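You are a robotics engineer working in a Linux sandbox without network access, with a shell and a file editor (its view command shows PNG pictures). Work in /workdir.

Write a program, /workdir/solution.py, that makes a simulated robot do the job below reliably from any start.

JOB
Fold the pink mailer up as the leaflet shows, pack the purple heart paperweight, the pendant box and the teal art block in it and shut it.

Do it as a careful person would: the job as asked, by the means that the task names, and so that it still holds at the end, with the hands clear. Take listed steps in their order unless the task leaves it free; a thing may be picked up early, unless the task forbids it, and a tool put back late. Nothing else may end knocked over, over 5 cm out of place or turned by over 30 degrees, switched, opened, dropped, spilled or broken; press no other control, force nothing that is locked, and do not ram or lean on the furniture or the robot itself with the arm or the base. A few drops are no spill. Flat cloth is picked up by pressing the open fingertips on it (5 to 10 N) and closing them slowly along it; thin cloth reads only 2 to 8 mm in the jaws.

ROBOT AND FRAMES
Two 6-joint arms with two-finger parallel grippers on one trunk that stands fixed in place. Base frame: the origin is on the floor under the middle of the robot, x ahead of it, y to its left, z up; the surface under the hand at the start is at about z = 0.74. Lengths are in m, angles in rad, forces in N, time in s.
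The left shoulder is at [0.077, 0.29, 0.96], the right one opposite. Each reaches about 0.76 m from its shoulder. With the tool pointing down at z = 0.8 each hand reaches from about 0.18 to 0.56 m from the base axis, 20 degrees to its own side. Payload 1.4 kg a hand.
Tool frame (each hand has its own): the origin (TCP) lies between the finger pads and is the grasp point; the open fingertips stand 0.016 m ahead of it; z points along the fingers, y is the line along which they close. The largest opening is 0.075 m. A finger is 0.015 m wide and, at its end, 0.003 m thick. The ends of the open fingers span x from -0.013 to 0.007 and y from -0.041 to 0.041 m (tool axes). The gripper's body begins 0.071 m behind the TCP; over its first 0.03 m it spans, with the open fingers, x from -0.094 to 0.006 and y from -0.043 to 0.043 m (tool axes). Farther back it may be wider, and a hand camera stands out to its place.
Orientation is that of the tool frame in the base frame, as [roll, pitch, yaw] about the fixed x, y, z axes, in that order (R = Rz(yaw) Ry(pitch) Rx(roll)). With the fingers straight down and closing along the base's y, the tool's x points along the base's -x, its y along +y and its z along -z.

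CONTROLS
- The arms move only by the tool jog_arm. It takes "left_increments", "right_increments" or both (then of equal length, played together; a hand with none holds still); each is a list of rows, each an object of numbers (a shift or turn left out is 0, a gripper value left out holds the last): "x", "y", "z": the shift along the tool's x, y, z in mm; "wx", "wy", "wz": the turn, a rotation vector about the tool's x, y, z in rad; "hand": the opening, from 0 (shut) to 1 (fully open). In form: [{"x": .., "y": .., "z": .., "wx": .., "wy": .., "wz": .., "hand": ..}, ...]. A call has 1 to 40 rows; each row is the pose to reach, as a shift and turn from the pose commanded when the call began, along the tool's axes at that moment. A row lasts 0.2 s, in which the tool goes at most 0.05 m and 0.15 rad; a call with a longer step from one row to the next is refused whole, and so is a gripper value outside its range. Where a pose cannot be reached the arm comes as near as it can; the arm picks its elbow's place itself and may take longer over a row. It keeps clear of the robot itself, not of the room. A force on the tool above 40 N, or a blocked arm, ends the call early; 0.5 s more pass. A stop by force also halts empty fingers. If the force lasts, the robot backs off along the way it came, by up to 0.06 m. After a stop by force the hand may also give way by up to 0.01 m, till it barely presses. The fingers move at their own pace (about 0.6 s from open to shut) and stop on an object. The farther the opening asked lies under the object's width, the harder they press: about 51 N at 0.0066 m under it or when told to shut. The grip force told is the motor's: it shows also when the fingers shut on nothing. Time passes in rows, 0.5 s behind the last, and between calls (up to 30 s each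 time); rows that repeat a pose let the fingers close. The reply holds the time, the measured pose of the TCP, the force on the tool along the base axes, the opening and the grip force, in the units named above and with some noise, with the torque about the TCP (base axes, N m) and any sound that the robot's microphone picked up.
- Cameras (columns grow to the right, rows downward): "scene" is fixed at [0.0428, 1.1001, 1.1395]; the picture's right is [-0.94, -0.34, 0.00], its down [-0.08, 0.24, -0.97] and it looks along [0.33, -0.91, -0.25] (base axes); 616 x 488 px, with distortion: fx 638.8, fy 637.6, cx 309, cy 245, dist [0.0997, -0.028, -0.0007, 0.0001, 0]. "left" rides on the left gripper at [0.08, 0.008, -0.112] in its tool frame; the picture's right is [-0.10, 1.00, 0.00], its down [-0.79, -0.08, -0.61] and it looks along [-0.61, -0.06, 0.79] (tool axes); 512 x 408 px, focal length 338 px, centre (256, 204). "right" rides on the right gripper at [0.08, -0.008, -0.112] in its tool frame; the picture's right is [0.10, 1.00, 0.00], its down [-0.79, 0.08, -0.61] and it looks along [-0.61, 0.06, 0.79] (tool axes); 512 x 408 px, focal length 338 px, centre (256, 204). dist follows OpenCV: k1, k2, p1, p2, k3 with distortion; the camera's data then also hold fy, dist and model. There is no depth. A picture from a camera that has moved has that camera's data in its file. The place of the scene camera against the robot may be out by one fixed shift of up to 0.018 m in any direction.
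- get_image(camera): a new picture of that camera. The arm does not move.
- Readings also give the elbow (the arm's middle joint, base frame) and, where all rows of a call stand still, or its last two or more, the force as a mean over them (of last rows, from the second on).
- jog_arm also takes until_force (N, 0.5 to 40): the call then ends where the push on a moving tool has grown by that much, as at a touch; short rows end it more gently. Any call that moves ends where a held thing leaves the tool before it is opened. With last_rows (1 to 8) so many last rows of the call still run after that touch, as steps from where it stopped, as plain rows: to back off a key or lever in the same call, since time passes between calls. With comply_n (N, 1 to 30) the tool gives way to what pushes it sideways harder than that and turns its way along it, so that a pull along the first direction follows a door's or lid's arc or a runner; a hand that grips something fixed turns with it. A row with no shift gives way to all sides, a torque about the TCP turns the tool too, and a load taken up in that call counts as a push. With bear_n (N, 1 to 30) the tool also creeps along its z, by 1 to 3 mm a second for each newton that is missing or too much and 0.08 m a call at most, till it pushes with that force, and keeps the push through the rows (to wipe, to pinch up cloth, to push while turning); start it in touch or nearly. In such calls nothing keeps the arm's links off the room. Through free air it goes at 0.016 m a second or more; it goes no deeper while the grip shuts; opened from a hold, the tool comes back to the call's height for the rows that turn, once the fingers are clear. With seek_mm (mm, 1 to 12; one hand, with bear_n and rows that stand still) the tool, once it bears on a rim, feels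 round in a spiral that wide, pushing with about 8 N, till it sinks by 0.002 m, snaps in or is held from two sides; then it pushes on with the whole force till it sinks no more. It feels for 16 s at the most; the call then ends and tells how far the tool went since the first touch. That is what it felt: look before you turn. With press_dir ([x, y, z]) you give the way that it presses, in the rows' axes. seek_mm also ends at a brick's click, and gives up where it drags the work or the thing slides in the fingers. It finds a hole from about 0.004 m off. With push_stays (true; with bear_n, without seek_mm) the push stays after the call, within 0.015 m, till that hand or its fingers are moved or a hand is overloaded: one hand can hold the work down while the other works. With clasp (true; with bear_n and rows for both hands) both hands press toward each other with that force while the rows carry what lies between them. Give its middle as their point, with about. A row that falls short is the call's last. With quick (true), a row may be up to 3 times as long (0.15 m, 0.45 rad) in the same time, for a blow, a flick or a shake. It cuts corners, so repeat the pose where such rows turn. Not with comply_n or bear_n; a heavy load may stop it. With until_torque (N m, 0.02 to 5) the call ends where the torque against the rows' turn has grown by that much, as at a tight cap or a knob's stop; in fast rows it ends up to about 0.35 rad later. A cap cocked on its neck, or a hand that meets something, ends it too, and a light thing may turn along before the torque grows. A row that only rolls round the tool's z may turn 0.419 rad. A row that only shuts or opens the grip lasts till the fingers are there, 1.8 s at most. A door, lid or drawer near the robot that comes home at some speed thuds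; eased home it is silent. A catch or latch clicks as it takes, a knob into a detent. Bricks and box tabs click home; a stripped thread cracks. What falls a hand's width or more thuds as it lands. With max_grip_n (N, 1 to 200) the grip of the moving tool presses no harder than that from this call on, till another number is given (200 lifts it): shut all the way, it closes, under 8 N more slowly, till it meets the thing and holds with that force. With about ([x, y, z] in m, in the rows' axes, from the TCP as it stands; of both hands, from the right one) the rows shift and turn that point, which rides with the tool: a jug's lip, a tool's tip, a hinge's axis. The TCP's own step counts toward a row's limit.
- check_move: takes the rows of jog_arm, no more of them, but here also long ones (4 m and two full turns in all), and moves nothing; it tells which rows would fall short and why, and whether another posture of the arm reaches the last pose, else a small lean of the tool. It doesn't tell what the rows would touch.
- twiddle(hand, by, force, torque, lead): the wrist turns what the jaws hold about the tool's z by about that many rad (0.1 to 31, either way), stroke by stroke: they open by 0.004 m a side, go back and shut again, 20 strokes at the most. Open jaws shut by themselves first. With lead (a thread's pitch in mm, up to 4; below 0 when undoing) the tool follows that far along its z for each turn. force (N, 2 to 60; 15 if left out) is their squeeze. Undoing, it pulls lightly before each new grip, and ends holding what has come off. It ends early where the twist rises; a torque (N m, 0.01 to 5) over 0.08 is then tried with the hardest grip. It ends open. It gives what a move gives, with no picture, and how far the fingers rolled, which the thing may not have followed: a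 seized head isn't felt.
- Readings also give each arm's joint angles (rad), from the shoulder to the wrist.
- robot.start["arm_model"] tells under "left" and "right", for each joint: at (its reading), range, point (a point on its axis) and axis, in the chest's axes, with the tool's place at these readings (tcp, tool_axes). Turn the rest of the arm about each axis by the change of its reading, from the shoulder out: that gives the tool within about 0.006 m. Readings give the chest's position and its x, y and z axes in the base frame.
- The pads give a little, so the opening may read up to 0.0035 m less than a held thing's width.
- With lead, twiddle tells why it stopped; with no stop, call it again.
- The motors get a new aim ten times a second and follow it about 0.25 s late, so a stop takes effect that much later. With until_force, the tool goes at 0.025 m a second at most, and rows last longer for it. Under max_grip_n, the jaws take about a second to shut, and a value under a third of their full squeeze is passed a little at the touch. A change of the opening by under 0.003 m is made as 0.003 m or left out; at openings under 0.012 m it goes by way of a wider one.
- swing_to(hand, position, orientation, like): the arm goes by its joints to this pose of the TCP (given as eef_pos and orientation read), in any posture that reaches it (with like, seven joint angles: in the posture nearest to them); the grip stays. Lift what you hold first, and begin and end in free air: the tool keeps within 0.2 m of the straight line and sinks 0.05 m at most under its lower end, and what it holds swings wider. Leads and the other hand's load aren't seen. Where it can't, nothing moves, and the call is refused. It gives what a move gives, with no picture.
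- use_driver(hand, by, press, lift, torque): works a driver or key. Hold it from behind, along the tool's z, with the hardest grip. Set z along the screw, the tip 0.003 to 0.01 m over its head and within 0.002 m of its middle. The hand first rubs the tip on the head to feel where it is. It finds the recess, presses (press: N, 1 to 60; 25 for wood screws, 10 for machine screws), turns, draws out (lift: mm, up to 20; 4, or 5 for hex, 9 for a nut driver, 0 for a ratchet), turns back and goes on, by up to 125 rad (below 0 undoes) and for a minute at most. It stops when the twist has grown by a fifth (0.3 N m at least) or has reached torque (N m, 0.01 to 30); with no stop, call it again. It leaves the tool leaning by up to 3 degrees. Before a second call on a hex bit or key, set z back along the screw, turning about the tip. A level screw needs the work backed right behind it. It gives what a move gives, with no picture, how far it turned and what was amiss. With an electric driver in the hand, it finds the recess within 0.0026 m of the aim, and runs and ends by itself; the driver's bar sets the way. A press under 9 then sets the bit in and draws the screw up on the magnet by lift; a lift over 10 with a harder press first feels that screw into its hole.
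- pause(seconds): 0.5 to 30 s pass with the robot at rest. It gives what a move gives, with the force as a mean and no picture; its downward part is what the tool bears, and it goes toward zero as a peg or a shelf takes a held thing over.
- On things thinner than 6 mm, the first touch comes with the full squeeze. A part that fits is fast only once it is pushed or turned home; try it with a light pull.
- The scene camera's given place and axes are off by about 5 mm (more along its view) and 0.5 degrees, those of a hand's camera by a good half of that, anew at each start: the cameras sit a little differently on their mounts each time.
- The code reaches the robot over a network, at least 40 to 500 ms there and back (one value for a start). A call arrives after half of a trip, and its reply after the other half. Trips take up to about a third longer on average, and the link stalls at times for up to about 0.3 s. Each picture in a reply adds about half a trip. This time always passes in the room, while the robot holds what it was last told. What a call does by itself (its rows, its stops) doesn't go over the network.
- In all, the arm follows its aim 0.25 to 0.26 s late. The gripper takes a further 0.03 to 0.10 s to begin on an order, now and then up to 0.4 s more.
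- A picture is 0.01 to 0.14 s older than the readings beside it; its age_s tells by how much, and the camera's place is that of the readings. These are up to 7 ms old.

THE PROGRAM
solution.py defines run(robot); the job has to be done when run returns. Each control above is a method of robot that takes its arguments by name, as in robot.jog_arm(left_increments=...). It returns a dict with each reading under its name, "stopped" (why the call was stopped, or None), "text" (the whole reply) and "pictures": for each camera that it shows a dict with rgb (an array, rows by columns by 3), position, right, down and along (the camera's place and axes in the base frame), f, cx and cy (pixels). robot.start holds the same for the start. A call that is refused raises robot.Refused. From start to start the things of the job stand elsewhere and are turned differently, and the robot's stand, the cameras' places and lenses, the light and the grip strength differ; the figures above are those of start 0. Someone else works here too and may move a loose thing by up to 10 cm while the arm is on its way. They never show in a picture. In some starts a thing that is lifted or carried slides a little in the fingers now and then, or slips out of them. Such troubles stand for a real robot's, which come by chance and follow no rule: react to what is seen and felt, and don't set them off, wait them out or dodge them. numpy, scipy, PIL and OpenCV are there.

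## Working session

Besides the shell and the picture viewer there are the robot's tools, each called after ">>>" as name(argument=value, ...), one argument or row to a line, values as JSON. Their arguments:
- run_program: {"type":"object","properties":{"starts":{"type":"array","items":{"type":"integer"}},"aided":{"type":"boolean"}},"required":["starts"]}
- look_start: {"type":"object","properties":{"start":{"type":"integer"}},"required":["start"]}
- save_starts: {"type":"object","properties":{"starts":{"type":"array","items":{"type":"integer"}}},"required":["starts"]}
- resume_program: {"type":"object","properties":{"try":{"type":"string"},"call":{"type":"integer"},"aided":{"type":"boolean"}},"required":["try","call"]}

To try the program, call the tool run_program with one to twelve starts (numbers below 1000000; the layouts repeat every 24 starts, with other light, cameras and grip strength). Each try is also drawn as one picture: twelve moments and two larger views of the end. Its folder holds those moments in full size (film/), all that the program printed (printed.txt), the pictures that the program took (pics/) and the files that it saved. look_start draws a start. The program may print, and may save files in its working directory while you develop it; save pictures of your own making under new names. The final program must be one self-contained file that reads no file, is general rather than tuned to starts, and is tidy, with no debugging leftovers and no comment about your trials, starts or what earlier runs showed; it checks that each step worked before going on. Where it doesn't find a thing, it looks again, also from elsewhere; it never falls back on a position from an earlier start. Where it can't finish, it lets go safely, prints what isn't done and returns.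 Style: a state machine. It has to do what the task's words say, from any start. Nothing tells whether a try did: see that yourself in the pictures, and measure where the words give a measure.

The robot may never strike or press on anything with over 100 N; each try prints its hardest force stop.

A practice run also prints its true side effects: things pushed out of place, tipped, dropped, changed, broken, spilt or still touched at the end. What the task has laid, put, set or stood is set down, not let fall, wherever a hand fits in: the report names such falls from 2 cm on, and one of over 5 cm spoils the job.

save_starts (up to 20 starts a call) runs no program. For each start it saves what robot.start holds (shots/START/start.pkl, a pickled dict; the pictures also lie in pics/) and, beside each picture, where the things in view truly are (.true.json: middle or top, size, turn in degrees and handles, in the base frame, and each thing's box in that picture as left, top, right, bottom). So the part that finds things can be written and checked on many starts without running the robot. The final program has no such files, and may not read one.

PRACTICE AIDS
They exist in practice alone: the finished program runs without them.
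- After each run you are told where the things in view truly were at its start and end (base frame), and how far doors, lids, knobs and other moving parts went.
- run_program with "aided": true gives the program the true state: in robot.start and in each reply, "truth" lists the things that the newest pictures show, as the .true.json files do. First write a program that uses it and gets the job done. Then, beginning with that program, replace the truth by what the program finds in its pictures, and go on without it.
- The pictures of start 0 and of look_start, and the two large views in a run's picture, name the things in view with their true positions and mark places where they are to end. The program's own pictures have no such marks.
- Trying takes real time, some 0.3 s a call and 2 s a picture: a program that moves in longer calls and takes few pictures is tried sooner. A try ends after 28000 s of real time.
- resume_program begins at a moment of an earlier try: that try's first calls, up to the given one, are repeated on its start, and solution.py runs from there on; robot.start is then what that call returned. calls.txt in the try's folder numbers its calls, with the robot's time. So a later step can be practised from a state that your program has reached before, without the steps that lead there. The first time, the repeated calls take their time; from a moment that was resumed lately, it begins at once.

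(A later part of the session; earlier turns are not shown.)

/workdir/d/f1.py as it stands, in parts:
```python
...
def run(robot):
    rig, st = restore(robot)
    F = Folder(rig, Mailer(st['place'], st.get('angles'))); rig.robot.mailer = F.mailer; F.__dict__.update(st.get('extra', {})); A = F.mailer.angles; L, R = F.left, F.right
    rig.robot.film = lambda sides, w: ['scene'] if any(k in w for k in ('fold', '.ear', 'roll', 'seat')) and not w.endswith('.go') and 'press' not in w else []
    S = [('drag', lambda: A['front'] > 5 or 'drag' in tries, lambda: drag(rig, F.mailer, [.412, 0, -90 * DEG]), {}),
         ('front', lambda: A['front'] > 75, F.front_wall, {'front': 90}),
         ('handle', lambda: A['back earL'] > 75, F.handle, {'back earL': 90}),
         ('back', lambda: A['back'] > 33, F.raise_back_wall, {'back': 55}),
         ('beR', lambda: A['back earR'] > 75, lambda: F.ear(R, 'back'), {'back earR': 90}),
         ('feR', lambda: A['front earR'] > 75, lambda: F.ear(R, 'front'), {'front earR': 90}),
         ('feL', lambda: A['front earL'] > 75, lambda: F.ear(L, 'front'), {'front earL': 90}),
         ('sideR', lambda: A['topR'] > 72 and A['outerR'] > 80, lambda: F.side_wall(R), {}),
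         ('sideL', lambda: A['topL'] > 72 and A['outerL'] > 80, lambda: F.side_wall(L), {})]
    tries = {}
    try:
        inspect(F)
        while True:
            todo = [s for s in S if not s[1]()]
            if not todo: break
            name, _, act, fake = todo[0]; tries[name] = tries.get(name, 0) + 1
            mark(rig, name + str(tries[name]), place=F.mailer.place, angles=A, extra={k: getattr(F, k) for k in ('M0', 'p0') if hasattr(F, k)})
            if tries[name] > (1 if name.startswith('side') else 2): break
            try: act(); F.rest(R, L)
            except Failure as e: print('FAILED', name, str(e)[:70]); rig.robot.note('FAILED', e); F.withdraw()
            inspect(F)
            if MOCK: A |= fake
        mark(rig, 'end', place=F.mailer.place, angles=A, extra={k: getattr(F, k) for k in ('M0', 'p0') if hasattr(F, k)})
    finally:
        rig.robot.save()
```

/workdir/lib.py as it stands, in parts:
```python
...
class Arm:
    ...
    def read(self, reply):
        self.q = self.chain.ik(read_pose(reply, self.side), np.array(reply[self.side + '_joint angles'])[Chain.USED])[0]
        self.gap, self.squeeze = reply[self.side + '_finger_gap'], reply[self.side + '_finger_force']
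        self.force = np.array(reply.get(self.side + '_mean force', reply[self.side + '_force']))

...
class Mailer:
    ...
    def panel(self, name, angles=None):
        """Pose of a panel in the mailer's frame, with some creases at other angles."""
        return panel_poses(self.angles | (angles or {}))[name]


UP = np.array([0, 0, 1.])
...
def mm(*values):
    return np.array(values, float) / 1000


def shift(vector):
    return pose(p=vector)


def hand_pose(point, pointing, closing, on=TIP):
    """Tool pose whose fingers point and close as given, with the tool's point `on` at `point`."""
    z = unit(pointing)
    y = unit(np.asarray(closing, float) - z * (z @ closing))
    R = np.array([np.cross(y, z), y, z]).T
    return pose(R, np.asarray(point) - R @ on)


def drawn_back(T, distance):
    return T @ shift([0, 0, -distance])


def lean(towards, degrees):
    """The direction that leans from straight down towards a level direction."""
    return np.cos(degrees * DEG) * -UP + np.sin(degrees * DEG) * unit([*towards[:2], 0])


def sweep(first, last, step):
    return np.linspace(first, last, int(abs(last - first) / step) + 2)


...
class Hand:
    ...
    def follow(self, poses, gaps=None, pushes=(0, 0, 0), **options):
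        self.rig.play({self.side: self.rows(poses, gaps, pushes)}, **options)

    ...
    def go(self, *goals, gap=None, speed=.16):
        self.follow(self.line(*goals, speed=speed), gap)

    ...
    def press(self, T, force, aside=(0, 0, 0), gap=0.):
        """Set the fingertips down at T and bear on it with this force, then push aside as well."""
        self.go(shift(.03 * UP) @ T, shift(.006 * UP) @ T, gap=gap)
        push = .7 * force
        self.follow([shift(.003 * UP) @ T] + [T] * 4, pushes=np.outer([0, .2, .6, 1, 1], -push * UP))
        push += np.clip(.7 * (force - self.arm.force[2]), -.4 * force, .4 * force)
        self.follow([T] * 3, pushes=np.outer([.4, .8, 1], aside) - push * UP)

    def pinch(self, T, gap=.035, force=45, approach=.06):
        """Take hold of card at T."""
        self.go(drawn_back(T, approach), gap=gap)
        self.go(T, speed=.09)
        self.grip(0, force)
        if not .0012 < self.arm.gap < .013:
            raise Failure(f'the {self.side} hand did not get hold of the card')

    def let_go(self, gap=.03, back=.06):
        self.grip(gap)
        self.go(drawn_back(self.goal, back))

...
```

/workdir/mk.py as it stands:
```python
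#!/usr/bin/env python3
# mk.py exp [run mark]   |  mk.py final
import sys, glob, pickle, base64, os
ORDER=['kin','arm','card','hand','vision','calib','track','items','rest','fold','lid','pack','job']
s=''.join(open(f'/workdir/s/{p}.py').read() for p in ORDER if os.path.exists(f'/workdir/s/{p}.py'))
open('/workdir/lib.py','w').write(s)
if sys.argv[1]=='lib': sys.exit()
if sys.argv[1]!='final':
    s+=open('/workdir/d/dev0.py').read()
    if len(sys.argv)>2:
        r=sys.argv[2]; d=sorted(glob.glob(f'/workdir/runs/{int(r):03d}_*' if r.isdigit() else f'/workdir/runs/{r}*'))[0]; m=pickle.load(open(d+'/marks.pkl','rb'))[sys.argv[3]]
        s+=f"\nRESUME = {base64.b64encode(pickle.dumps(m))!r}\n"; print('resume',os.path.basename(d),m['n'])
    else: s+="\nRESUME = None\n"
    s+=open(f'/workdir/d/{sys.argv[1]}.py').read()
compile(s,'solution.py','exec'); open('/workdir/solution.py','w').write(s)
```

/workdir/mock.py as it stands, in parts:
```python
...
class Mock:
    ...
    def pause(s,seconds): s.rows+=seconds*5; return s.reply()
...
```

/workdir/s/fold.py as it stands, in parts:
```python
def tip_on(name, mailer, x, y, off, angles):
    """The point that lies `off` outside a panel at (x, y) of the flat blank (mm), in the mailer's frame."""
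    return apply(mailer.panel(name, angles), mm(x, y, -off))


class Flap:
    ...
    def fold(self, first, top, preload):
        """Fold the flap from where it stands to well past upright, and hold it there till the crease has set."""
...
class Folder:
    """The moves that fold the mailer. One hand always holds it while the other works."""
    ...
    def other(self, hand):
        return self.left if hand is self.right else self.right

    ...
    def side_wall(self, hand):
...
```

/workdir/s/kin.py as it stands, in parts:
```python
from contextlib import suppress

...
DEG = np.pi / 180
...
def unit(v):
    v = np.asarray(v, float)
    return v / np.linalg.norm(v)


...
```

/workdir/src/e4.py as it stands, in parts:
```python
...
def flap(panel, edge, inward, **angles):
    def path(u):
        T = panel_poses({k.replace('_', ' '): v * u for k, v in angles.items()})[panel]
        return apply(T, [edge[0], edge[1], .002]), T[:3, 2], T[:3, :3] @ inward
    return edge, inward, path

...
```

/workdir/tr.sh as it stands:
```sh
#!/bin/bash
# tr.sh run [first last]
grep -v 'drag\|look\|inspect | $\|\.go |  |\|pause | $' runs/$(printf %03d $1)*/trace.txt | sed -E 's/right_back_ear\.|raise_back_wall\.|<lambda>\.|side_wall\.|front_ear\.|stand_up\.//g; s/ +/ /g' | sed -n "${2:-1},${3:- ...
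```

```bash
cd /workdir
cat > s/lid.py <<'EOF'


class Closer(Folder):
    """The moves that shut the folded mailer. One hand bears on a side wall meanwhile."""

    @contextmanager
    def borne_on(self, hand):
        T = hand_pose(mm(hand.sign * 85, -15, 61), lean(-hand.sign * X, 55), -hand.sign * Y)
        hand.go(shift(mm(hand.sign * 45, -20, 70)) @ T, gap=.04)
        hand.press(T, 17, gap=.04)
        yield
        hand.go(T, shift(mm(hand.sign * 5, 0, 15)) @ T, shift(mm(hand.sign * 50, -20, 60)) @ T)

    def wing(self, hand):
        """Turn a wing in with the wrist, then squeeze it against the lid so that its crease sets."""
        name, h = 'wing' + hand.tag, hand.sign

        def on_wing(angle):
            return self.mailer.panel(name, {name: angle}) @ hand_pose(mm(h * 103, 167.4, 1.5), [-h * np.sin(55 * DEG), -np.cos(55 * DEG), 0], h * UP)

        def astride(x, y):
            return self.mailer.panel('lid') @ hand_pose(mm(h * x, 155, 53 - y), [-h * np.sin(62 * DEG), -np.cos(62 * DEG), 0], h * UP)

        with self.borne_on(self.other(hand)):
            first = self.mailer.angles[name]
            if first < 45:
                hand.go(shift(mm(0, -40, 0)) @ drawn_back(on_wing(first), .075), gap=.037)
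                hand.pinch(on_wing(first), .037, 30)
                hand.follow([on_wing(a) for a in np.r_[sweep(first, 108, 7), 108, sweep(108, 60, 8)]])
                hand.let_go(.022, .04)
            hand.go(shift(10 * mm(0, 0, 1)) @ astride(135, 10), astride(115, 41), gap=.036)
            hand.go(astride(48, 41), speed=.06)
            hand.follow([astride(48, y) for y in (43, 45, 47, 47)], 0., max_grip_n=12)
            self.rig.pause(3)
            hand.follow([astride(48, y) for y in (45, 43, 41, 41)], .036)
            hand.go(astride(130, 41), speed=.08)
            hand.go(astride(150, 0))

    def on_tuck(self, lid, tuck, along=30, off=0.):
        return tip_on('tuck', self.mailer, -20, 208.5 + along, off, {'lid': lid, 'tuck': tuck})

    def into_tuck(self, lid, tuck):
        return unit(self.on_tuck(lid, tuck, off=-1) - self.on_tuck(lid, tuck))

    def lower_lid(self):
        """Draw the lid down from behind, and bend the tuck flap a little over the front wall."""
        def at(point, lid):
            return hand_pose(point, [np.interp(lid, [10, 80, 120], v) for v in ((1, .7, .64), (0, .2, .45), (-.55, -1, -.88))], Y)

        first, hand = self.mailer.angles['lid'], self.left
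        behind = self.on_tuck(first, 0, 33, 32)
        with self.borne_on(self.right):
            hand.go(at(behind + mm(-110, -35, -20), first), at(behind + mm(-90, 0, 0), first), at(behind, first), gap=0)
            hand.follow([at(self.on_tuck(a, -8, 33, np.interp(a, [first, first + 60], [15, 1])), a) for a in sweep(first, 80, 6)])
            way = np.vstack([np.linspace([80, -8], [88, 0], 4), np.linspace([88, 8], [85, 50], 6)])
            hand.follow([at(self.on_tuck(*angles, 33), angles.sum()) for angles in way],
                        pushes=[3.5 * self.into_tuck(*angles) * np.clip(angles[1] / 30, .3, 1) for angles in way])
            self.rig.pause(3)
            hand.go(hand.goal, at(self.on_tuck(80, 25, 33), 105), at(self.on_tuck(55, 20, 33, 8), 80), shift(mm(-60, -20, 30)) @ at(self.on_tuck(55, 20, 33, 8), 80))

    def crease_tuck(self):
        """Push the edge of the tuck flap towards the lid's hinge, which folds the flap."""
        crease = tip_on('back', self.mailer, -20, 109.4, -1.5, {})
        edge = self.on_tuck(self.mailer.angles['lid'], self.mailer.angles['tuck'], 53.5, -1.5)
        way, length = unit(crease - edge), np.linalg.norm(crease - edge)

        def at(distance):
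            return hand_pose(crease - distance * way + mm(0, -8, -18), [.45, .35, -1], Y)

        with self.borne_on(self.right):
            self.left.go(shift(mm(-40, -10, 30)) @ at(length + .02), at(length + .02), gap=0)
            self.left.follow([at(d) for d in sweep(length + .01, .088, .004)], pushes=3 * way)
            self.rig.pause(6)
            self.left.go(at(.15), speed=.06)

    def shut(self):
        """Guide the tuck flap in behind the front wall and press the lid home."""
        lid, tuck = self.mailer.angles['lid'], self.mailer.angles['tuck']
        stops = [(lid, tuck), (np.clip(lid + 4, 44, 50), max(tuck, 80)), (52, 100), (54, 114), (62, 112), (68, 108)]
        way = np.vstack([np.linspace(a, b, 5)[1:] for a, b in zip(stops, stops[1:])])
        hand, pointing = self.left, [.6, .7, -.75]

        def on_lid(angle, height=0.):
            return hand_pose(tip_on('lid', self.mailer, -20, 195, 0, {'lid': angle}) + height * UP, [.7, .2, -1], Y)

        with self.borne_on(self.right):
            hand.go(hand_pose(self.on_tuck(lid, tuck, off=30), pointing, Y), gap=0)
            hand.follow([hand_pose(self.on_tuck(*angles), pointing, Y) for angles in way],
                        pushes=[3.5 * self.into_tuck(*angles) * np.clip((angles[1] - tuck) / 30, .3, 1) for angles in way])
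            hand.go(*[shift(mm(0, *step)) @ hand.goal for step in ((-8, 4), (-20, 10), (-20, 55))], on_lid(58))
            hand.follow([on_lid(a) for a in np.linspace(58, 90, 10)], pushes=-4 * UP)
            hand.follow([on_lid(90)] * 3, pushes=-8 * UP)
            hand.go(on_lid(90), on_lid(90, .05))
EOF
sed -i 's/from contextlib import suppress/from contextlib import contextmanager, suppress/' s/kin.py
cat > tmp/p.py <<'EOF'
p='d/f1.py'; s=open(p).read()
s=s.replace("F = Folder(","F = Closer(")
s=s.replace("""lambda: F.side_wall(L), {})]""","""lambda: F.side_wall(L), {}),
         ('wR', lambda: A['wingR'] > 85, lambda: F.wing(R), {'wingR': 96}),
         ('wL', lambda: A['wingL'] > 85, lambda: F.wing(L), {'wingL': 96}),
         ('lower', lambda: A['tuck'] > 12, F.lower_lid, {'lid': 58, 'tuck': 19}),
         ('crease', lambda: A['tuck'] > 45, F.crease_tuck, {'lid': 42, 'tuck': 54}),
         ('shut', lambda: A['lid'] > 84, F.shut, {'lid': 90, 'tuck': 90})]""")
s=s.replace("('fold', '.ear', 'roll', 'seat')","('fold', '.ear', 'roll', 'seat', 'wing', 'lid', 'tuck', 'shut')")
open(p,'w').write(s)
EOF
./py tmp/p.py; grep -n "film" d/f1.py | cut -c1-200; ./py mk.py f1 64 end; ./py mock.py | cut -c1-200 | head -50;  ./py mock.py ff | cut -c1-160 | head
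```

```text
17:    rig.robot.film = lambda sides, w: ['scene'] if any(k in w for k in ('fold', '.ear', 'roll', 'seat', 'wing', 'lid', 'tuck', 'shut')) and not w.endswith('.go') and 'press' not in w else []
resume 064_start0 302
  ! <lambda>.wing.pinch.grip {'r wingR~finger': 0}
  ! <lambda>.wing {'r wingR~finger': 0}
  ! <lambda>.wing.go {'r wingR~palm': 2}
  ! <lambda>.wing {'r lid~finger': 0, 'r tuck~finger': 0, 'r wingR~finger': 0}
  ! <lambda>.wing {'r wingR~palm': 0}
  ! <lambda>.wing.go {'r wingR~palm': 2}
  ! <lambda>.wing.pinch.grip {'l wingL~finger': 0}
  ! <lambda>.wing {'l wingL~finger': 0}
  ! <lambda>.wing.go {'l wingL~palm': 2}
  ! <lambda>.wing {'l lid~finger': 0, 'l tuck~finger': 0, 'l wingL~finger': 0}
  ! <lambda>.wing {'l wingL~palm': 0}
  ! <lambda>.wing.go {'l wingL~palm': 2}
  ! lower_lid {'l tuck~finger': 0}
  ! crease_tuck {'l tuck~finger': 0, 'l lid~finger': 2}
  ! crease_tuck.go {'l lid~finger': 2, 'l tuck~finger': 0}
  ! rest.go {'arms j5-finger': 20}
  ! rest.go {'arms j5-finger': 20}
  ! shut {'l tuck~finger': 0}
  ! shut.go {'l tuck~finger': 0, 'l lid~finger': 0}
  ! shut {'l lid~finger': 0, 'l tuck~finger': 0}
  ! shut {'l lid~finger': 0, 'l tuck~finger': 0}
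  ! shut.go {'l lid~finger': 0, 'l tuck~finger': 0}
time 125.60000000000001 calls 402
time 126.60000000000001 calls 402
```

```bash
cd /workdir; sed -i 's/shift(10 \* mm(0, 0, 1))/shift(mm(0, 0, 10))/' s/lid.py; ./py mk.py f1 64 end
```

```text
resume 064_start0 302
```

>>> resume_program(
  try="064_start0",
  call=302,
  aided=true,
)

```text
start 0: the program ran to its end; ended at 761 s after 108 calls; force stops 0; side effects: none; picture: runs/065_start0/film.png
truly, at the start (base frame, m): pink mailer middle [0.405, -0.06, 0.741], turned -68.0 degrees; purple heart paperweight middle [0.484, 0.293, 0.748], turned 101.0 degrees; pink mailer inside top [0.408, -0.058, 0.743], turned -68.0 degrees; pendant box middle [0.691, 0.121, 0.748], turned 87.0 degrees; teal art block middle [0.436, -0.408, 0.748], turned 35.0 degrees; pink mailer front wall middle [0.33, -0.089, 0.741], turned to 0.0 degrees (shut 90.0, open 0.0); pink mailer right front ear middle [0.371, -0.189, 0.741], turned to -0.0 degrees (shut 90.0, open 0.0); pink mailer left inner wall middle [0.337, 0.109, 0.741], turned to -0.0 degrees (shut 90.0, open 0.0); pink mailer left wall top middle [0.349, 0.08, 0.741], turned to -0.0 degrees (shut 90.0, open 0.0); pink mailer left outer wall middle [0.361, 0.05, 0.741], turned to -0.0 degrees (shut 90.0, open 0.0); pink mailer left front ear middle [0.291, 0.011, 0.741], turned to -0.0 degrees (shut 90.0, open 0.0); pink mailer right outer wall middle [0.448, -0.169, 0.741], turned to -0.0 degrees (shut 90.0, open 0.0); pink mailer right wall top middle [0.46, -0.199, 0.741], turned to -0.0 degrees (shut 90.0, open 0.0); pink mailer left back ear middle [0.438, 0.069, 0.741], turned to 0.0 degrees (shut 90.0, open 0.0); pink mailer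 right inner wall middle [0.472, -0.228, 0.741], turned to -0.0 degrees (shut 90.0, open 0.0); pink mailer back wall middle [0.479, -0.03, 0.741], turned to -0.0 degrees (shut 90.0, open 0.0)
truly, at the end (base frame, m): pink mailer middle [0.488, -0.007, 0.741], turned -130.0 degrees; purple heart paperweight middle [0.484, 0.293, 0.748], turned 101.0 degrees; pink mailer inside top [0.491, -0.009, 0.743], turned -130.0 degrees; pendant box middle [0.691, 0.121, 0.748], turned 87.0 degrees; teal art block middle [0.436, -0.408, 0.748], turned 35.0 degrees; pink mailer tuck flap middle [0.451, 0.024, 0.873], turned to 18.8 degrees (shut 90.0, open 0.0); pink mailer right lid wing middle [0.441, -0.064, 0.816], turned to 98.4 degrees (shut 90.0, open 0.0); pink mailer right wall top middle [0.434, -0.072, 0.8], turned to 79.2 degrees (shut 90.0, open 0.0); pink mailer right outer wall middle [0.432, -0.075, 0.771], turned to 89.6 degrees (shut 90.0, open 0.0); pink mailer right inner wall middle [0.436, -0.069, 0.773], turned to 100.0 degrees (shut 90.0, open 0.0); pink mailer left lid wing middle [0.536, 0.05, 0.816], turned to 98.8 degrees (shut 90.0, open 0.0); pink mailer lid middle [0.499, -0.016, 0.832], turned to 50.8 degrees (shut 90.0, open 0.0); pink mailer left wall top middle [0.543, 0.059, 0.8], turned to 83.4 degrees (shut 90.0, open 0.0); pink mailer left front ear middle [0.521, 0.077, 0.769], turned to 89.4 degrees (shut 90.0, open 0.0); pink mailer front wall middle [0.449, 0.026, 0.77], turned to 90.5 degrees (shut 90.0, open 0.0); pink mailer left inner wall middle [0.54, 0.056, 0.772], turned to 95.9 degrees (shut 90.0, open 0.0)
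truly, parts that move: pink mailer front wall turns from 90 (shut) to 0 (open) degrees: 0 at the start, 0 to 91.3 on the way, 90.5 at the end; pink mailer right front ear turns from 90 (shut) to 0 (open) degrees: -0 at the start, -0 to -0 on the way, -0 at the end; pink mailer left inner wall turns from 90 (shut) to 0 (open) degrees: -0 at the start, -0 to 111.1 on the way, 95.9 at the end; pink mailer left wall top turns from 90 (shut) to 0 (open) degrees: -0 at the start, -0 to 87.8 on the way, 83.4 at the end; pink mailer left outer wall turns from 90 (shut) to 0 (open) degrees: -0 at the start, -0 to 90.4 on the way, 89.5 at the end; pink mailer left front ear turns from 90 (shut) to 0 (open) degrees: -0 at the start, -0 to 94.6 on the way, 89.4 at the end; pink mailer right outer wall turns from 90 (shut) to 0 (open) degrees: -0 at the start, -0 to 90.5 on the way, 89.6 at the end; pink mailer right wall top turns from 90 (shut) to 0 (open) degrees: -0 at the start, -0 to 81 on the way, 79.2 at the end
305 oL=90 tL=84 iL=95 beL=89 feL=89 B=89 F=89 oR=90 beR=89 tR=80 iR=100 feR=89 (0.402, 0.007, -87.0, 0)
334 oL=90 tL=84 iL=95 beL=90 feL=89 B=90 F=90 oR=90 beR=89 tR=79 iR=100 feR=89 wR=99 (0.402, 0.004, -88.0, 0)
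363 oL=90 tL=84 iL=96 beL=90 feL=89 B=90 F=90 wL=99 oR=90 beR=90 tR=79 iR=100 feR=89 wR=99 (0.4, 0.007, -87.0, 0)
380 oL=90 tL=84 iL=96 beL=90 feL=89 B=91 F=91 wL=99 lid=52 oR=90 beR=90 tR=79 iR=100 feR=89 wR=99 tuck=20 (0.4, 0.008, -87.0, 0)
395 oL=90 tL=84 iL=96 beL=90 feL=89 B=89 F=91 wL=99 lid=52 oR=90 beR=90 tR=79 iR=100 feR=89 wR=98 tuck=19 (0.439, 0.008, -103.0, 0)
410 oL=90 tL=83 iL=96 beL=90 feL=89 B=89 F=90 wL=99 lid=51 oR=90 beR=90 tR=79 iR=100 feR=89 wR=98 tuck=19 (0.488, -0.007, -130.0, 0)
```

```bash
cd /workdir; ./tr.sh 65 | grep -v 'press |'
```

```text
MARK wR1 305
 313 549 wing.pinch.grip | M=402,6,-87,t0 |r [103 55 118] d[0 1 0] g2.3/31 F0
 315 556 wing | wR=60 M=401,6,-88,t0 |r [ 91 31 119] d[1 1 1] g2.3/32 F1
 317 558 wing.let_go.grip | wR=52 |r [ 91 31 118] d[1 0 0] g22.3/0 F1
 320 563 wing.go | M=401,5,-88,t0 |r [116 42 106] d[ 1 -1 0] g36.3/0 F2
 321 565 wing.go | lid=-2 wR=135 |r [ 50 39 105] d[ 2 -4 0] g36.3/0 F1
 322 567 wing | lid=-0 wR=158 M=402,5,-87,t0 |r [ 49 47 105] d[ 1 -2 0] g16.8/1 F1
 323 0 wing | wR=162
 324 571 wing.pause | wR=172 M=401,5,-88,t0
 325 572 wing | wR=140 |r [ 49 41 103] d[ 1 -2 -2] g36.3/0 F1
 327 575 wing.go | wR=99 |r [131 43 105] d[1 0 0] g36.3/0 F2
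 329 579 borne_on.go | M=402,4,-88,t0 |l [-137 -36 118] d[-2 -1 -3] g39.7/0 F1
MARK wL1 334
 340 600 wing.pinch.go | M=402,5,-88,t0 |l [-154 52 153] d[-2 0 1] g36.5/0 F3
 342 604 wing.pinch.grip | |l [-104 53 118] d[-1 1 1] g2.3/31 F1
 344 611 wing | wL=60 M=401,5,-87,t0 |l [-92 30 118] d[-2 1 0] g2.3/31 F2
 346 613 wing.let_go.grip | wL=52 |l [-91 29 117] d[-1 -1 0] g22.3/0 F1
 350 620 wing.go | wL=134 lid=-2 M=401,5,-87,t1 |l [-50 39 106] d[-2 -3 1] g36.3/0 F2
 351 622 wing | wL=167 lid=1 M=401,6,-87,t0 |l [-50 48 105] d[-2 0 0] g10.9/1 F2
 352 0 wing | wL=172
 353 626 wing.pause | M=400,6,-87,t0
 354 628 wing | wL=141 |l [-51 40 103] d[-3 -1 -2] g36.5/0 F1
 356 630 wing.go | wL=99 |l [-132 42 105] d[-2 0 0] g36.5/0 F2
 358 634 borne_on.go | M=400,7,-87,t0 |r [137 -36 119] d[ 2 -1 -2] g39.1/0 F1
MARK lower1 363
 369 663 lower_lid | lid=74 tuck=5 M=400,8,-87,t0 |l [-17 -72 94] d[3 4 5] g0.0/0 F2
 370 0 lower_lid | B=91
 371 666 lower_lid | F=91 lid=87 tuck=39 |l [-22 -72 47] d[-2 0 1] g0.0/0 F9
 374 673 lower_lid.go | lid=52 tuck=20 |l [-81 -77 164] d[-1 2 0] g0.0/0 F1
MARK crease1 380
 386 703 crease_tuck | B=87 lid=62 tuck=34 M=436,10,-102,t2 |l [-39 -43 81] d[-19 -9 -5] g0.0/27 F7
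 388 710 crease_tuck.pause | M=438,8,-103,t3
 389 713 crease_tuck.go | B=89 lid=52 tuck=19 M=439,8,-103,t0 |l [-19 -86 117] d[1 1 0] g0.0/27 F1
MARK crease2 395
 401 743 crease_tuck | B=87 lid=70 tuck=35 M=487,-1,-126,t13 |l [-36 -40 84] d[-16 -10 -4] g0.0/0 F7
 403 750 crease_tuck.pause | M=491,-3,-128,t15
 404 752 crease_tuck.go | B=89 lid=52 tuck=19 M=491,-2,-128,t15 |l [-20 -80 122] d[0 2 0] g0.0/0 F2
 405 755 borne_on.go | M=488,-7,-130,t0 |r [135 -33 119] d[ 0 2 -2] g39.1/0 F2
MARK crease3 410
MARK end 410
```

```bash
cd /workdir; ls; ls s d; wc -l s/*.py d/*.py; cat s/lid.py
```

```text
build.py
d
geo.py
lib.py
mk.py
mock.py
old
pics
py
runs
s
shots
show.py
solution.py
src
start0
tmp
tools_log.py
tools_mont.py
tr.sh
d:
dev0.py
f1.py
f2.py

s:
arm.py
calib.py
card.py
fold.py
hand.py
kin.py
lid.py
rest.py
vision.py
  165 s/arm.py
   76 s/calib.py
   85 s/card.py
  243 s/fold.py
  123 s/hand.py
  101 s/kin.py
   93 s/lid.py
   33 s/rest.py
  130 s/vision.py
   71 d/dev0.py
   47 d/f1.py
   31 d/f2.py
 1198 total


class Closer(Folder):
    """The moves that shut the folded mailer. One hand bears on a side wall meanwhile."""

    @contextmanager
    def borne_on(self, hand):
        T = hand_pose(mm(hand.sign * 85, -15, 61), lean(-hand.sign * X, 55), -hand.sign * Y)
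        hand.go(shift(mm(hand.sign * 45, -20, 70)) @ T, gap=.04)
        hand.press(T, 17, gap=.04)
        yield
        hand.go(T, shift(mm(hand.sign * 5, 0, 15)) @ T, shift(mm(hand.sign * 50, -20, 60)) @ T)

    def wing(self, hand):
        """Turn a wing in with the wrist, then squeeze it against the lid so that its crease sets."""
        name, h = 'wing' + hand.tag, hand.sign

        def on_wing(angle):
            return self.mailer.panel(name, {name: angle}) @ hand_pose(mm(h * 103, 167.4, 1.5), [-h * np.sin(55 * DEG), -np.cos(55 * DEG), 0], h * UP)

        def astride(x, y):
            return self.mailer.panel('lid') @ hand_pose(mm(h * x, 155, 53 - y), [-h * np.sin(62 * DEG), -np.cos(62 * DEG), 0], h * UP)

        with self.borne_on(self.other(hand)):
            first = self.mailer.angles[name]
            if first < 45:
                hand.go(shift(mm(0, -40, 0)) @ drawn_back(on_wing(first), .075), gap=.037)
                hand.pinch(on_wing(first), .037, 30)
                hand.follow([on_wing(a) for a in np.r_[sweep(first, 108, 7), 108, sweep(108, 60, 8)]])
                hand.let_go(.022, .04)
            hand.go(shift(mm(0, 0, 10)) @ astride(135, 10), astride(115, 41), gap=.036)
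            hand.go(astride(48, 41), speed=.06)
            hand.follow([astride(48, y) for y in (43, 45, 47, 47)], 0., max_grip_n=12)
            self.rig.pause(3)
            hand.follow([astride(48, y) for y in (45, 43, 41, 41)], .036)
            hand.go(astride(130, 41), speed=.08)
            hand.go(astride(150, 0))

    def on_tuck(self, lid, tuck, along=30, off=0.):
        return tip_on('tuck', self.mailer, -20, 208.5 + along, off, {'lid': lid, 'tuck': tuck})

    def into_tuck(self, lid, tuck):
        return unit(self.on_tuck(lid, tuck, off=-1) - self.on_tuck(lid, tuck))

    def lower_lid(self):
        """Draw the lid down from behind, and bend the tuck flap a little over the front wall."""
        def at(point, lid):
            return hand_pose(point, [np.interp(lid, [10, 80, 120], v) for v in ((1, .7, .64), (0, .2, .45), (-.55, -1, -.88))], Y)

        first, hand = self.mailer.angles['lid'], self.left
        behind = self.on_tuck(first, 0, 33, 32)
        with self.borne_on(self.right):
            hand.go(at(behind + mm(-110, -35, -20), first), at(behind + mm(-90, 0, 0), first), at(behind, first), gap=0)
            hand.follow([at(self.on_tuck(a, -8, 33, np.interp(a, [first, first + 60], [15, 1])), a) for a in sweep(first, 80, 6)])
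            way = np.vstack([np.linspace([80, -8], [88, 0], 4), np.linspace([88, 8], [85, 50], 6)])
            hand.follow([at(self.on_tuck(*angles, 33), angles.sum()) for angles in way],
                        pushes=[3.5 * self.into_tuck(*angles) * np.clip(angles[1] / 30, .3, 1) for angles in way])
            self.rig.pause(3)
            hand.go(hand.goal, at(self.on_tuck(80, 25, 33), 105), at(self.on_tuck(55, 20, 33, 8), 80), shift(mm(-60, -20, 30)) @ at(self.on_tuck(55, 20, 33, 8), 80))

    def crease_tuck(self):
        """Push the edge of the tuck flap towards the lid's hinge, which folds the flap."""
        crease = tip_on('back', self.mailer, -20, 109.4, -1.5, {})
        edge = self.on_tuck(self.mailer.angles['lid'], self.mailer.angles['tuck'], 53.5, -1.5)
        way, length = unit(crease - edge), np.linalg.norm(crease - edge)

        def at(distance):
            return hand_pose(crease - distance * way + mm(0, -8, -18), [.45, .35, -1], Y)

        with self.borne_on(self.right):
            self.left.go(shift(mm(-40, -10, 30)) @ at(length + .02), at(length + .02), gap=0)
            self.left.follow([at(d) for d in sweep(length + .01, .088, .004)], pushes=3 * way)
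            self.rig.pause(6)
            self.left.go(at(.15), speed=.06)

    def shut(self):
        """Guide the tuck flap in behind the front wall and press the lid home."""
        lid, tuck = self.mailer.angles['lid'], self.mailer.angles['tuck']
        stops = [(lid, tuck), (np.clip(lid + 4, 44, 50), max(tuck, 80)), (52, 100), (54, 114), (62, 112), (68, 108)]
        way = np.vstack([np.linspace(a, b, 5)[1:] for a, b in zip(stops, stops[1:])])
        hand, pointing = self.left, [.6, .7, -.75]

        def on_lid(angle, height=0.):
            return hand_pose(tip_on('lid', self.mailer, -20, 195, 0, {'lid': angle}) + height * UP, [.7, .2, -1], Y)

        with self.borne_on(self.right):
            hand.go(hand_pose(self.on_tuck(lid, tuck, off=30), pointing, Y), gap=0)
            hand.follow([hand_pose(self.on_tuck(*angles), pointing, Y) for angles in way],
                        pushes=[3.5 * self.into_tuck(*angles) * np.clip((angles[1] - tuck) / 30, .3, 1) for angles in way])
            hand.go(*[shift(mm(0, *step)) @ hand.goal for step in ((-8, 4), (-20, 10), (-20, 55))], on_lid(58))
            hand.follow([on_lid(a) for a in np.linspace(58, 90, 10)], pushes=-4 * UP)
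            hand.follow([on_lid(90)] * 3, pushes=-8 * UP)
            hand.go(on_lid(90), on_lid(90, .05))
```

```bash
cd /workdir; cat s/card.py s/hand.py
```

```text
# The mailer's frame: origin under the middle of its floor, x along the long side, y towards the lid.
THICK = .003
HALF_X, HALF_Y, WALL = .0882, .0515, .058


def mirrored(points):
    return [(-x, y) for x, y in reversed(points)]


def build_panels():
    """For each panel: its parent, a point on its crease, the crease's axis and its outline in the flat blank (mm)."""
    def whole(half):
        return half + mirrored(half)

    ear = [(85, 53.8), (126.5, 54.3), (131.3, 58.5), (131, 93.2), (108, 106.5), (85, 107.8)]
    panels = {
        'floor': (None, (0, 0), (1, 0), whole([(88.2, -51.5), (88.2, 51.5)])),
        'front': ('floor', (0, -51.5), (-1, 0), whole([(.1, -99.5), (6.2, -101.5), (9.6, -105.5), (10.5, -110), (85, -110), (85, -51.5)])),
        'back': ('floor', (0, 51.5), (1, 0), whole([(85, 51.5), (85, 109.4)])),
        'lid': ('back', (0, 109.4), (1, 0), whole([(77, 109.4), (77, 208.5)])),
        'tuck': ('lid', (0, 208.5), (1, 0), whole([(73.4, 208.5), (73.3, 243), (71.2, 248.9), (68.2, 253.4), (61.6, 258.8), (56, 261.7)]))}
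    for tag, g in (('R', 1), ('L', -1)):
        side = {
            'front ear': ('front', 85, [(x, -y) for x, y in reversed(ear)]),
            'back ear': ('back', 85, ear),
            'outer': ('floor', 88.2, [(88.2, -53.3), (146.4, -53.3), (146.4, 53.3), (88.2, 53.3)]),
            'top': ('outer' + tag, 146.4, [(146.4, -49.2), (153.2, -49.2), (153.2, 49.2), (146.4, 49.2)]),
            'inner': ('top' + tag, 153.2, [(153.2, -49.2), (210.5, -46.2), (210.5, 46.2), (153.2, 49.2)]),
            'wing': ('lid', 77, [(77, 111.5), (88.6, 114), (100.3, 121.3), (110.5, 131.7), (119.3, 143.5), (125.6, 154.7), (125.5, 186.7), (77, 203.5)])}
        for name, (parent, x, outline) in side.items():
            panels[name + tag] = (parent, (g * x, 0), (0, -g), outline if g > 0 else mirrored(outline))
    return {name: (parent, np.array([*point, 1.5]) / 1000, np.array([*axis, 0.]), np.array(outline) / 1000)
            for name, (parent, point, axis, outline) in panels.items()}


PANELS = build_panels()


def panel_poses(angles):
    """Where each panel of the flat blank has gone, in the mailer's frame (angles in degrees)."""
    poses = {None: np.eye(4)}
    for name, (parent, point, axis, _) in PANELS.items():
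        poses[name] = poses[parent] @ hinge(point, axis, angles.get(name, 0.) * DEG)
    return poses


def flat_rim(step=.004):
    """Points on the rim of the flat blank, with their outward normals."""
    outlines = [panel[3].astype('f4') for panel in PANELS.values()]
    points, normals = [], []
    for outline in outlines:
        for a, b in zip(outline, np.roll(outline, -1, 0)):
            count = int(np.linalg.norm(b - a) / step + .5)
            normal = unit([b[1] - a[1], a[0] - b[0]])
            for p in a + (np.arange(count)[:, None] + .5) / max(count, 1) * (b - a):
                probe = tuple((p + .004 * normal).tolist())
                if all(cv2.pointPolygonTest(o, probe, True) < -.002 for o in outlines):
                    points.append([*p, THICK])
                    normals.append([*normal, 0])
    return np.array(points), np.array(normals)


RIM, RIM_NORMAL = flat_rim()


def on_table(x, y, yaw):
    return pose(rot([0, 0, yaw]), [x, y, TABLE])


class Mailer:
    """What is known of the mailer: its place (x, y, yaw) and the angles of its creases (degrees)."""

    def __init__(self, place, angles=None):
        self.place = np.array(place, float)
        self.angles = dict.fromkeys(PANELS, 0.) | (angles or {})

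    @property
    def frame(self):
        return on_table(*self.place)

    def panel(self, name, angles=None):
        """Pose of a panel in the mailer's frame, with some creases at other angles."""
        return panel_poses(self.angles | (angles or {}))[name]


UP = np.array([0, 0, 1.])
X, Y = np.eye(3)[:2]
TIP = np.array([.003, 0, .016])
FULL_GAP = .075


def mm(*values):
    return np.array(values, float) / 1000


def shift(vector):
    return pose(p=vector)


def hand_pose(point, pointing, closing, on=TIP):
    """Tool pose whose fingers point and close as given, with the tool's point `on` at `point`."""
    z = unit(pointing)
    y = unit(np.asarray(closing, float) - z * (z @ closing))
    R = np.array([np.cross(y, z), y, z]).T
    return pose(R, np.asarray(point) - R @ on)


def drawn_back(T, distance):
    return T @ shift([0, 0, -distance])


def lean(towards, degrees):
    """The direction that leans from straight down towards a level direction."""
    return np.cos(degrees * DEG) * -UP + np.sin(degrees * DEG) * unit([*towards[:2], 0])


def sweep(first, last, step):
    return np.linspace(first, last, int(abs(last - first) / step) + 2)


class Room:
    frame = np.eye(4)


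ROOM = Room()


class Hand:
    """One hand, moved about in the frame of a thing. Its sign is that of the mailer's x on its side."""

    def __init__(self, rig, side, thing):
        self.rig, self.side, self.arm, self.thing = rig, side, rig[side], thing
        self.sign, self.tag = (1, 'R') if side == 'right' else (-1, 'L')

    @property
    def goal(self):
        """The pose to which the hand was last sent."""
        return inv(self.thing.frame) @ self.arm.goal

    def where(self, on=TIP):
        return apply(inv(self.thing.frame) @ self.arm.loaded(), on)

    def rows(self, poses, gaps=None, pushes=(0, 0, 0)):
        """Rows through these poses; the joints are led on by as much as they give under the pushes."""
        frame, q, rows = self.thing.frame, self.arm.aim_q, []
        hands = np.broadcast_to(self.arm.hand if gaps is None else np.divide(gaps, FULL_GAP), len(poses))
        for T, hand, push in zip(poses, hands, np.broadcast_to(pushes, (len(poses), 3))):
            q, short = self.arm.solve(frame @ T, q)
            if short > .004:
                raise Failure(f'the {self.side} hand cannot reach {np.round((frame @ T)[:3, 3], 3)}')
            rows.append((q + self.arm.give(q, frame[:3, :3] @ push), float(hand), frame @ T))
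        return rows

    def follow(self, poses, gaps=None, pushes=(0, 0, 0), **options):
        self.rig.play({self.side: self.rows(poses, gaps, pushes)}, **options)

    def line(self, *goals, speed=.16):
        """Poses, one for each row, along straight lines through the goals."""
        poses = [self.goal]
        for B in goals:
            A = poses[-1]
            seconds = max(np.linalg.norm(B[:3, 3] - A[:3, 3]) / speed, np.linalg.norm(rotvec(A[:3, :3].T @ B[:3, :3])) / .6)
            count = max(1, int(np.ceil(seconds / .2)))
            poses += [blend(A, B, (k + 1) / count) for k in range(count)]
        return poses

    def go(self, *goals, gap=None, speed=.16):
        self.follow(self.line(*goals, speed=speed), gap)

    def swing(self, T):
        q, short = self.arm.solve(self.thing.frame @ T, self.arm.chain.at)
        if short > .004:
            raise Failure(f'the {self.side} hand cannot reach {np.round((self.thing.frame @ T)[:3, 3], 3)}')
        self.rig.swing(self.side, q)

    def grip(self, gap, force=200):
        self.rig.play({self.side: [(self.arm.aim_q, gap / FULL_GAP, self.arm.goal)] * 2}, max_grip_n=force)

    def press(self, T, force, aside=(0, 0, 0), gap=0.):
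        """Set the fingertips down at T and bear on it with this force, then push aside as well."""
        self.go(shift(.03 * UP) @ T, shift(.006 * UP) @ T, gap=gap)
        push = .7 * force
        self.follow([shift(.003 * UP) @ T] + [T] * 4, pushes=np.outer([0, .2, .6, 1, 1], -push * UP))
        push += np.clip(.7 * (force - self.arm.force[2]), -.4 * force, .4 * force)
        self.follow([T] * 3, pushes=np.outer([.4, .8, 1], aside) - push * UP)

    def pinch(self, T, gap=.035, force=45, approach=.06):
        """Take hold of card at T."""
        self.go(drawn_back(T, approach), gap=gap)
        self.go(T, speed=.09)
        self.grip(0, force)
        if not .0012 < self.arm.gap < .013:
            raise Failure(f'the {self.side} hand did not get hold of the card')

    def let_go(self, gap=.03, back=.06):
        self.grip(gap)
        self.go(drawn_back(self.goal, back))

    def free(self):
        """Stop pushing, wherever the hand is, let go and draw back."""
        here = inv(self.thing.frame) @ self.arm.loaded()
        self.follow([here] * 2)
        if .001 < self.arm.gap < .02:
            self.grip(self.arm.gap + .02)
        if self.where()[2] < .17:
            self.go(drawn_back(here, .07))
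```

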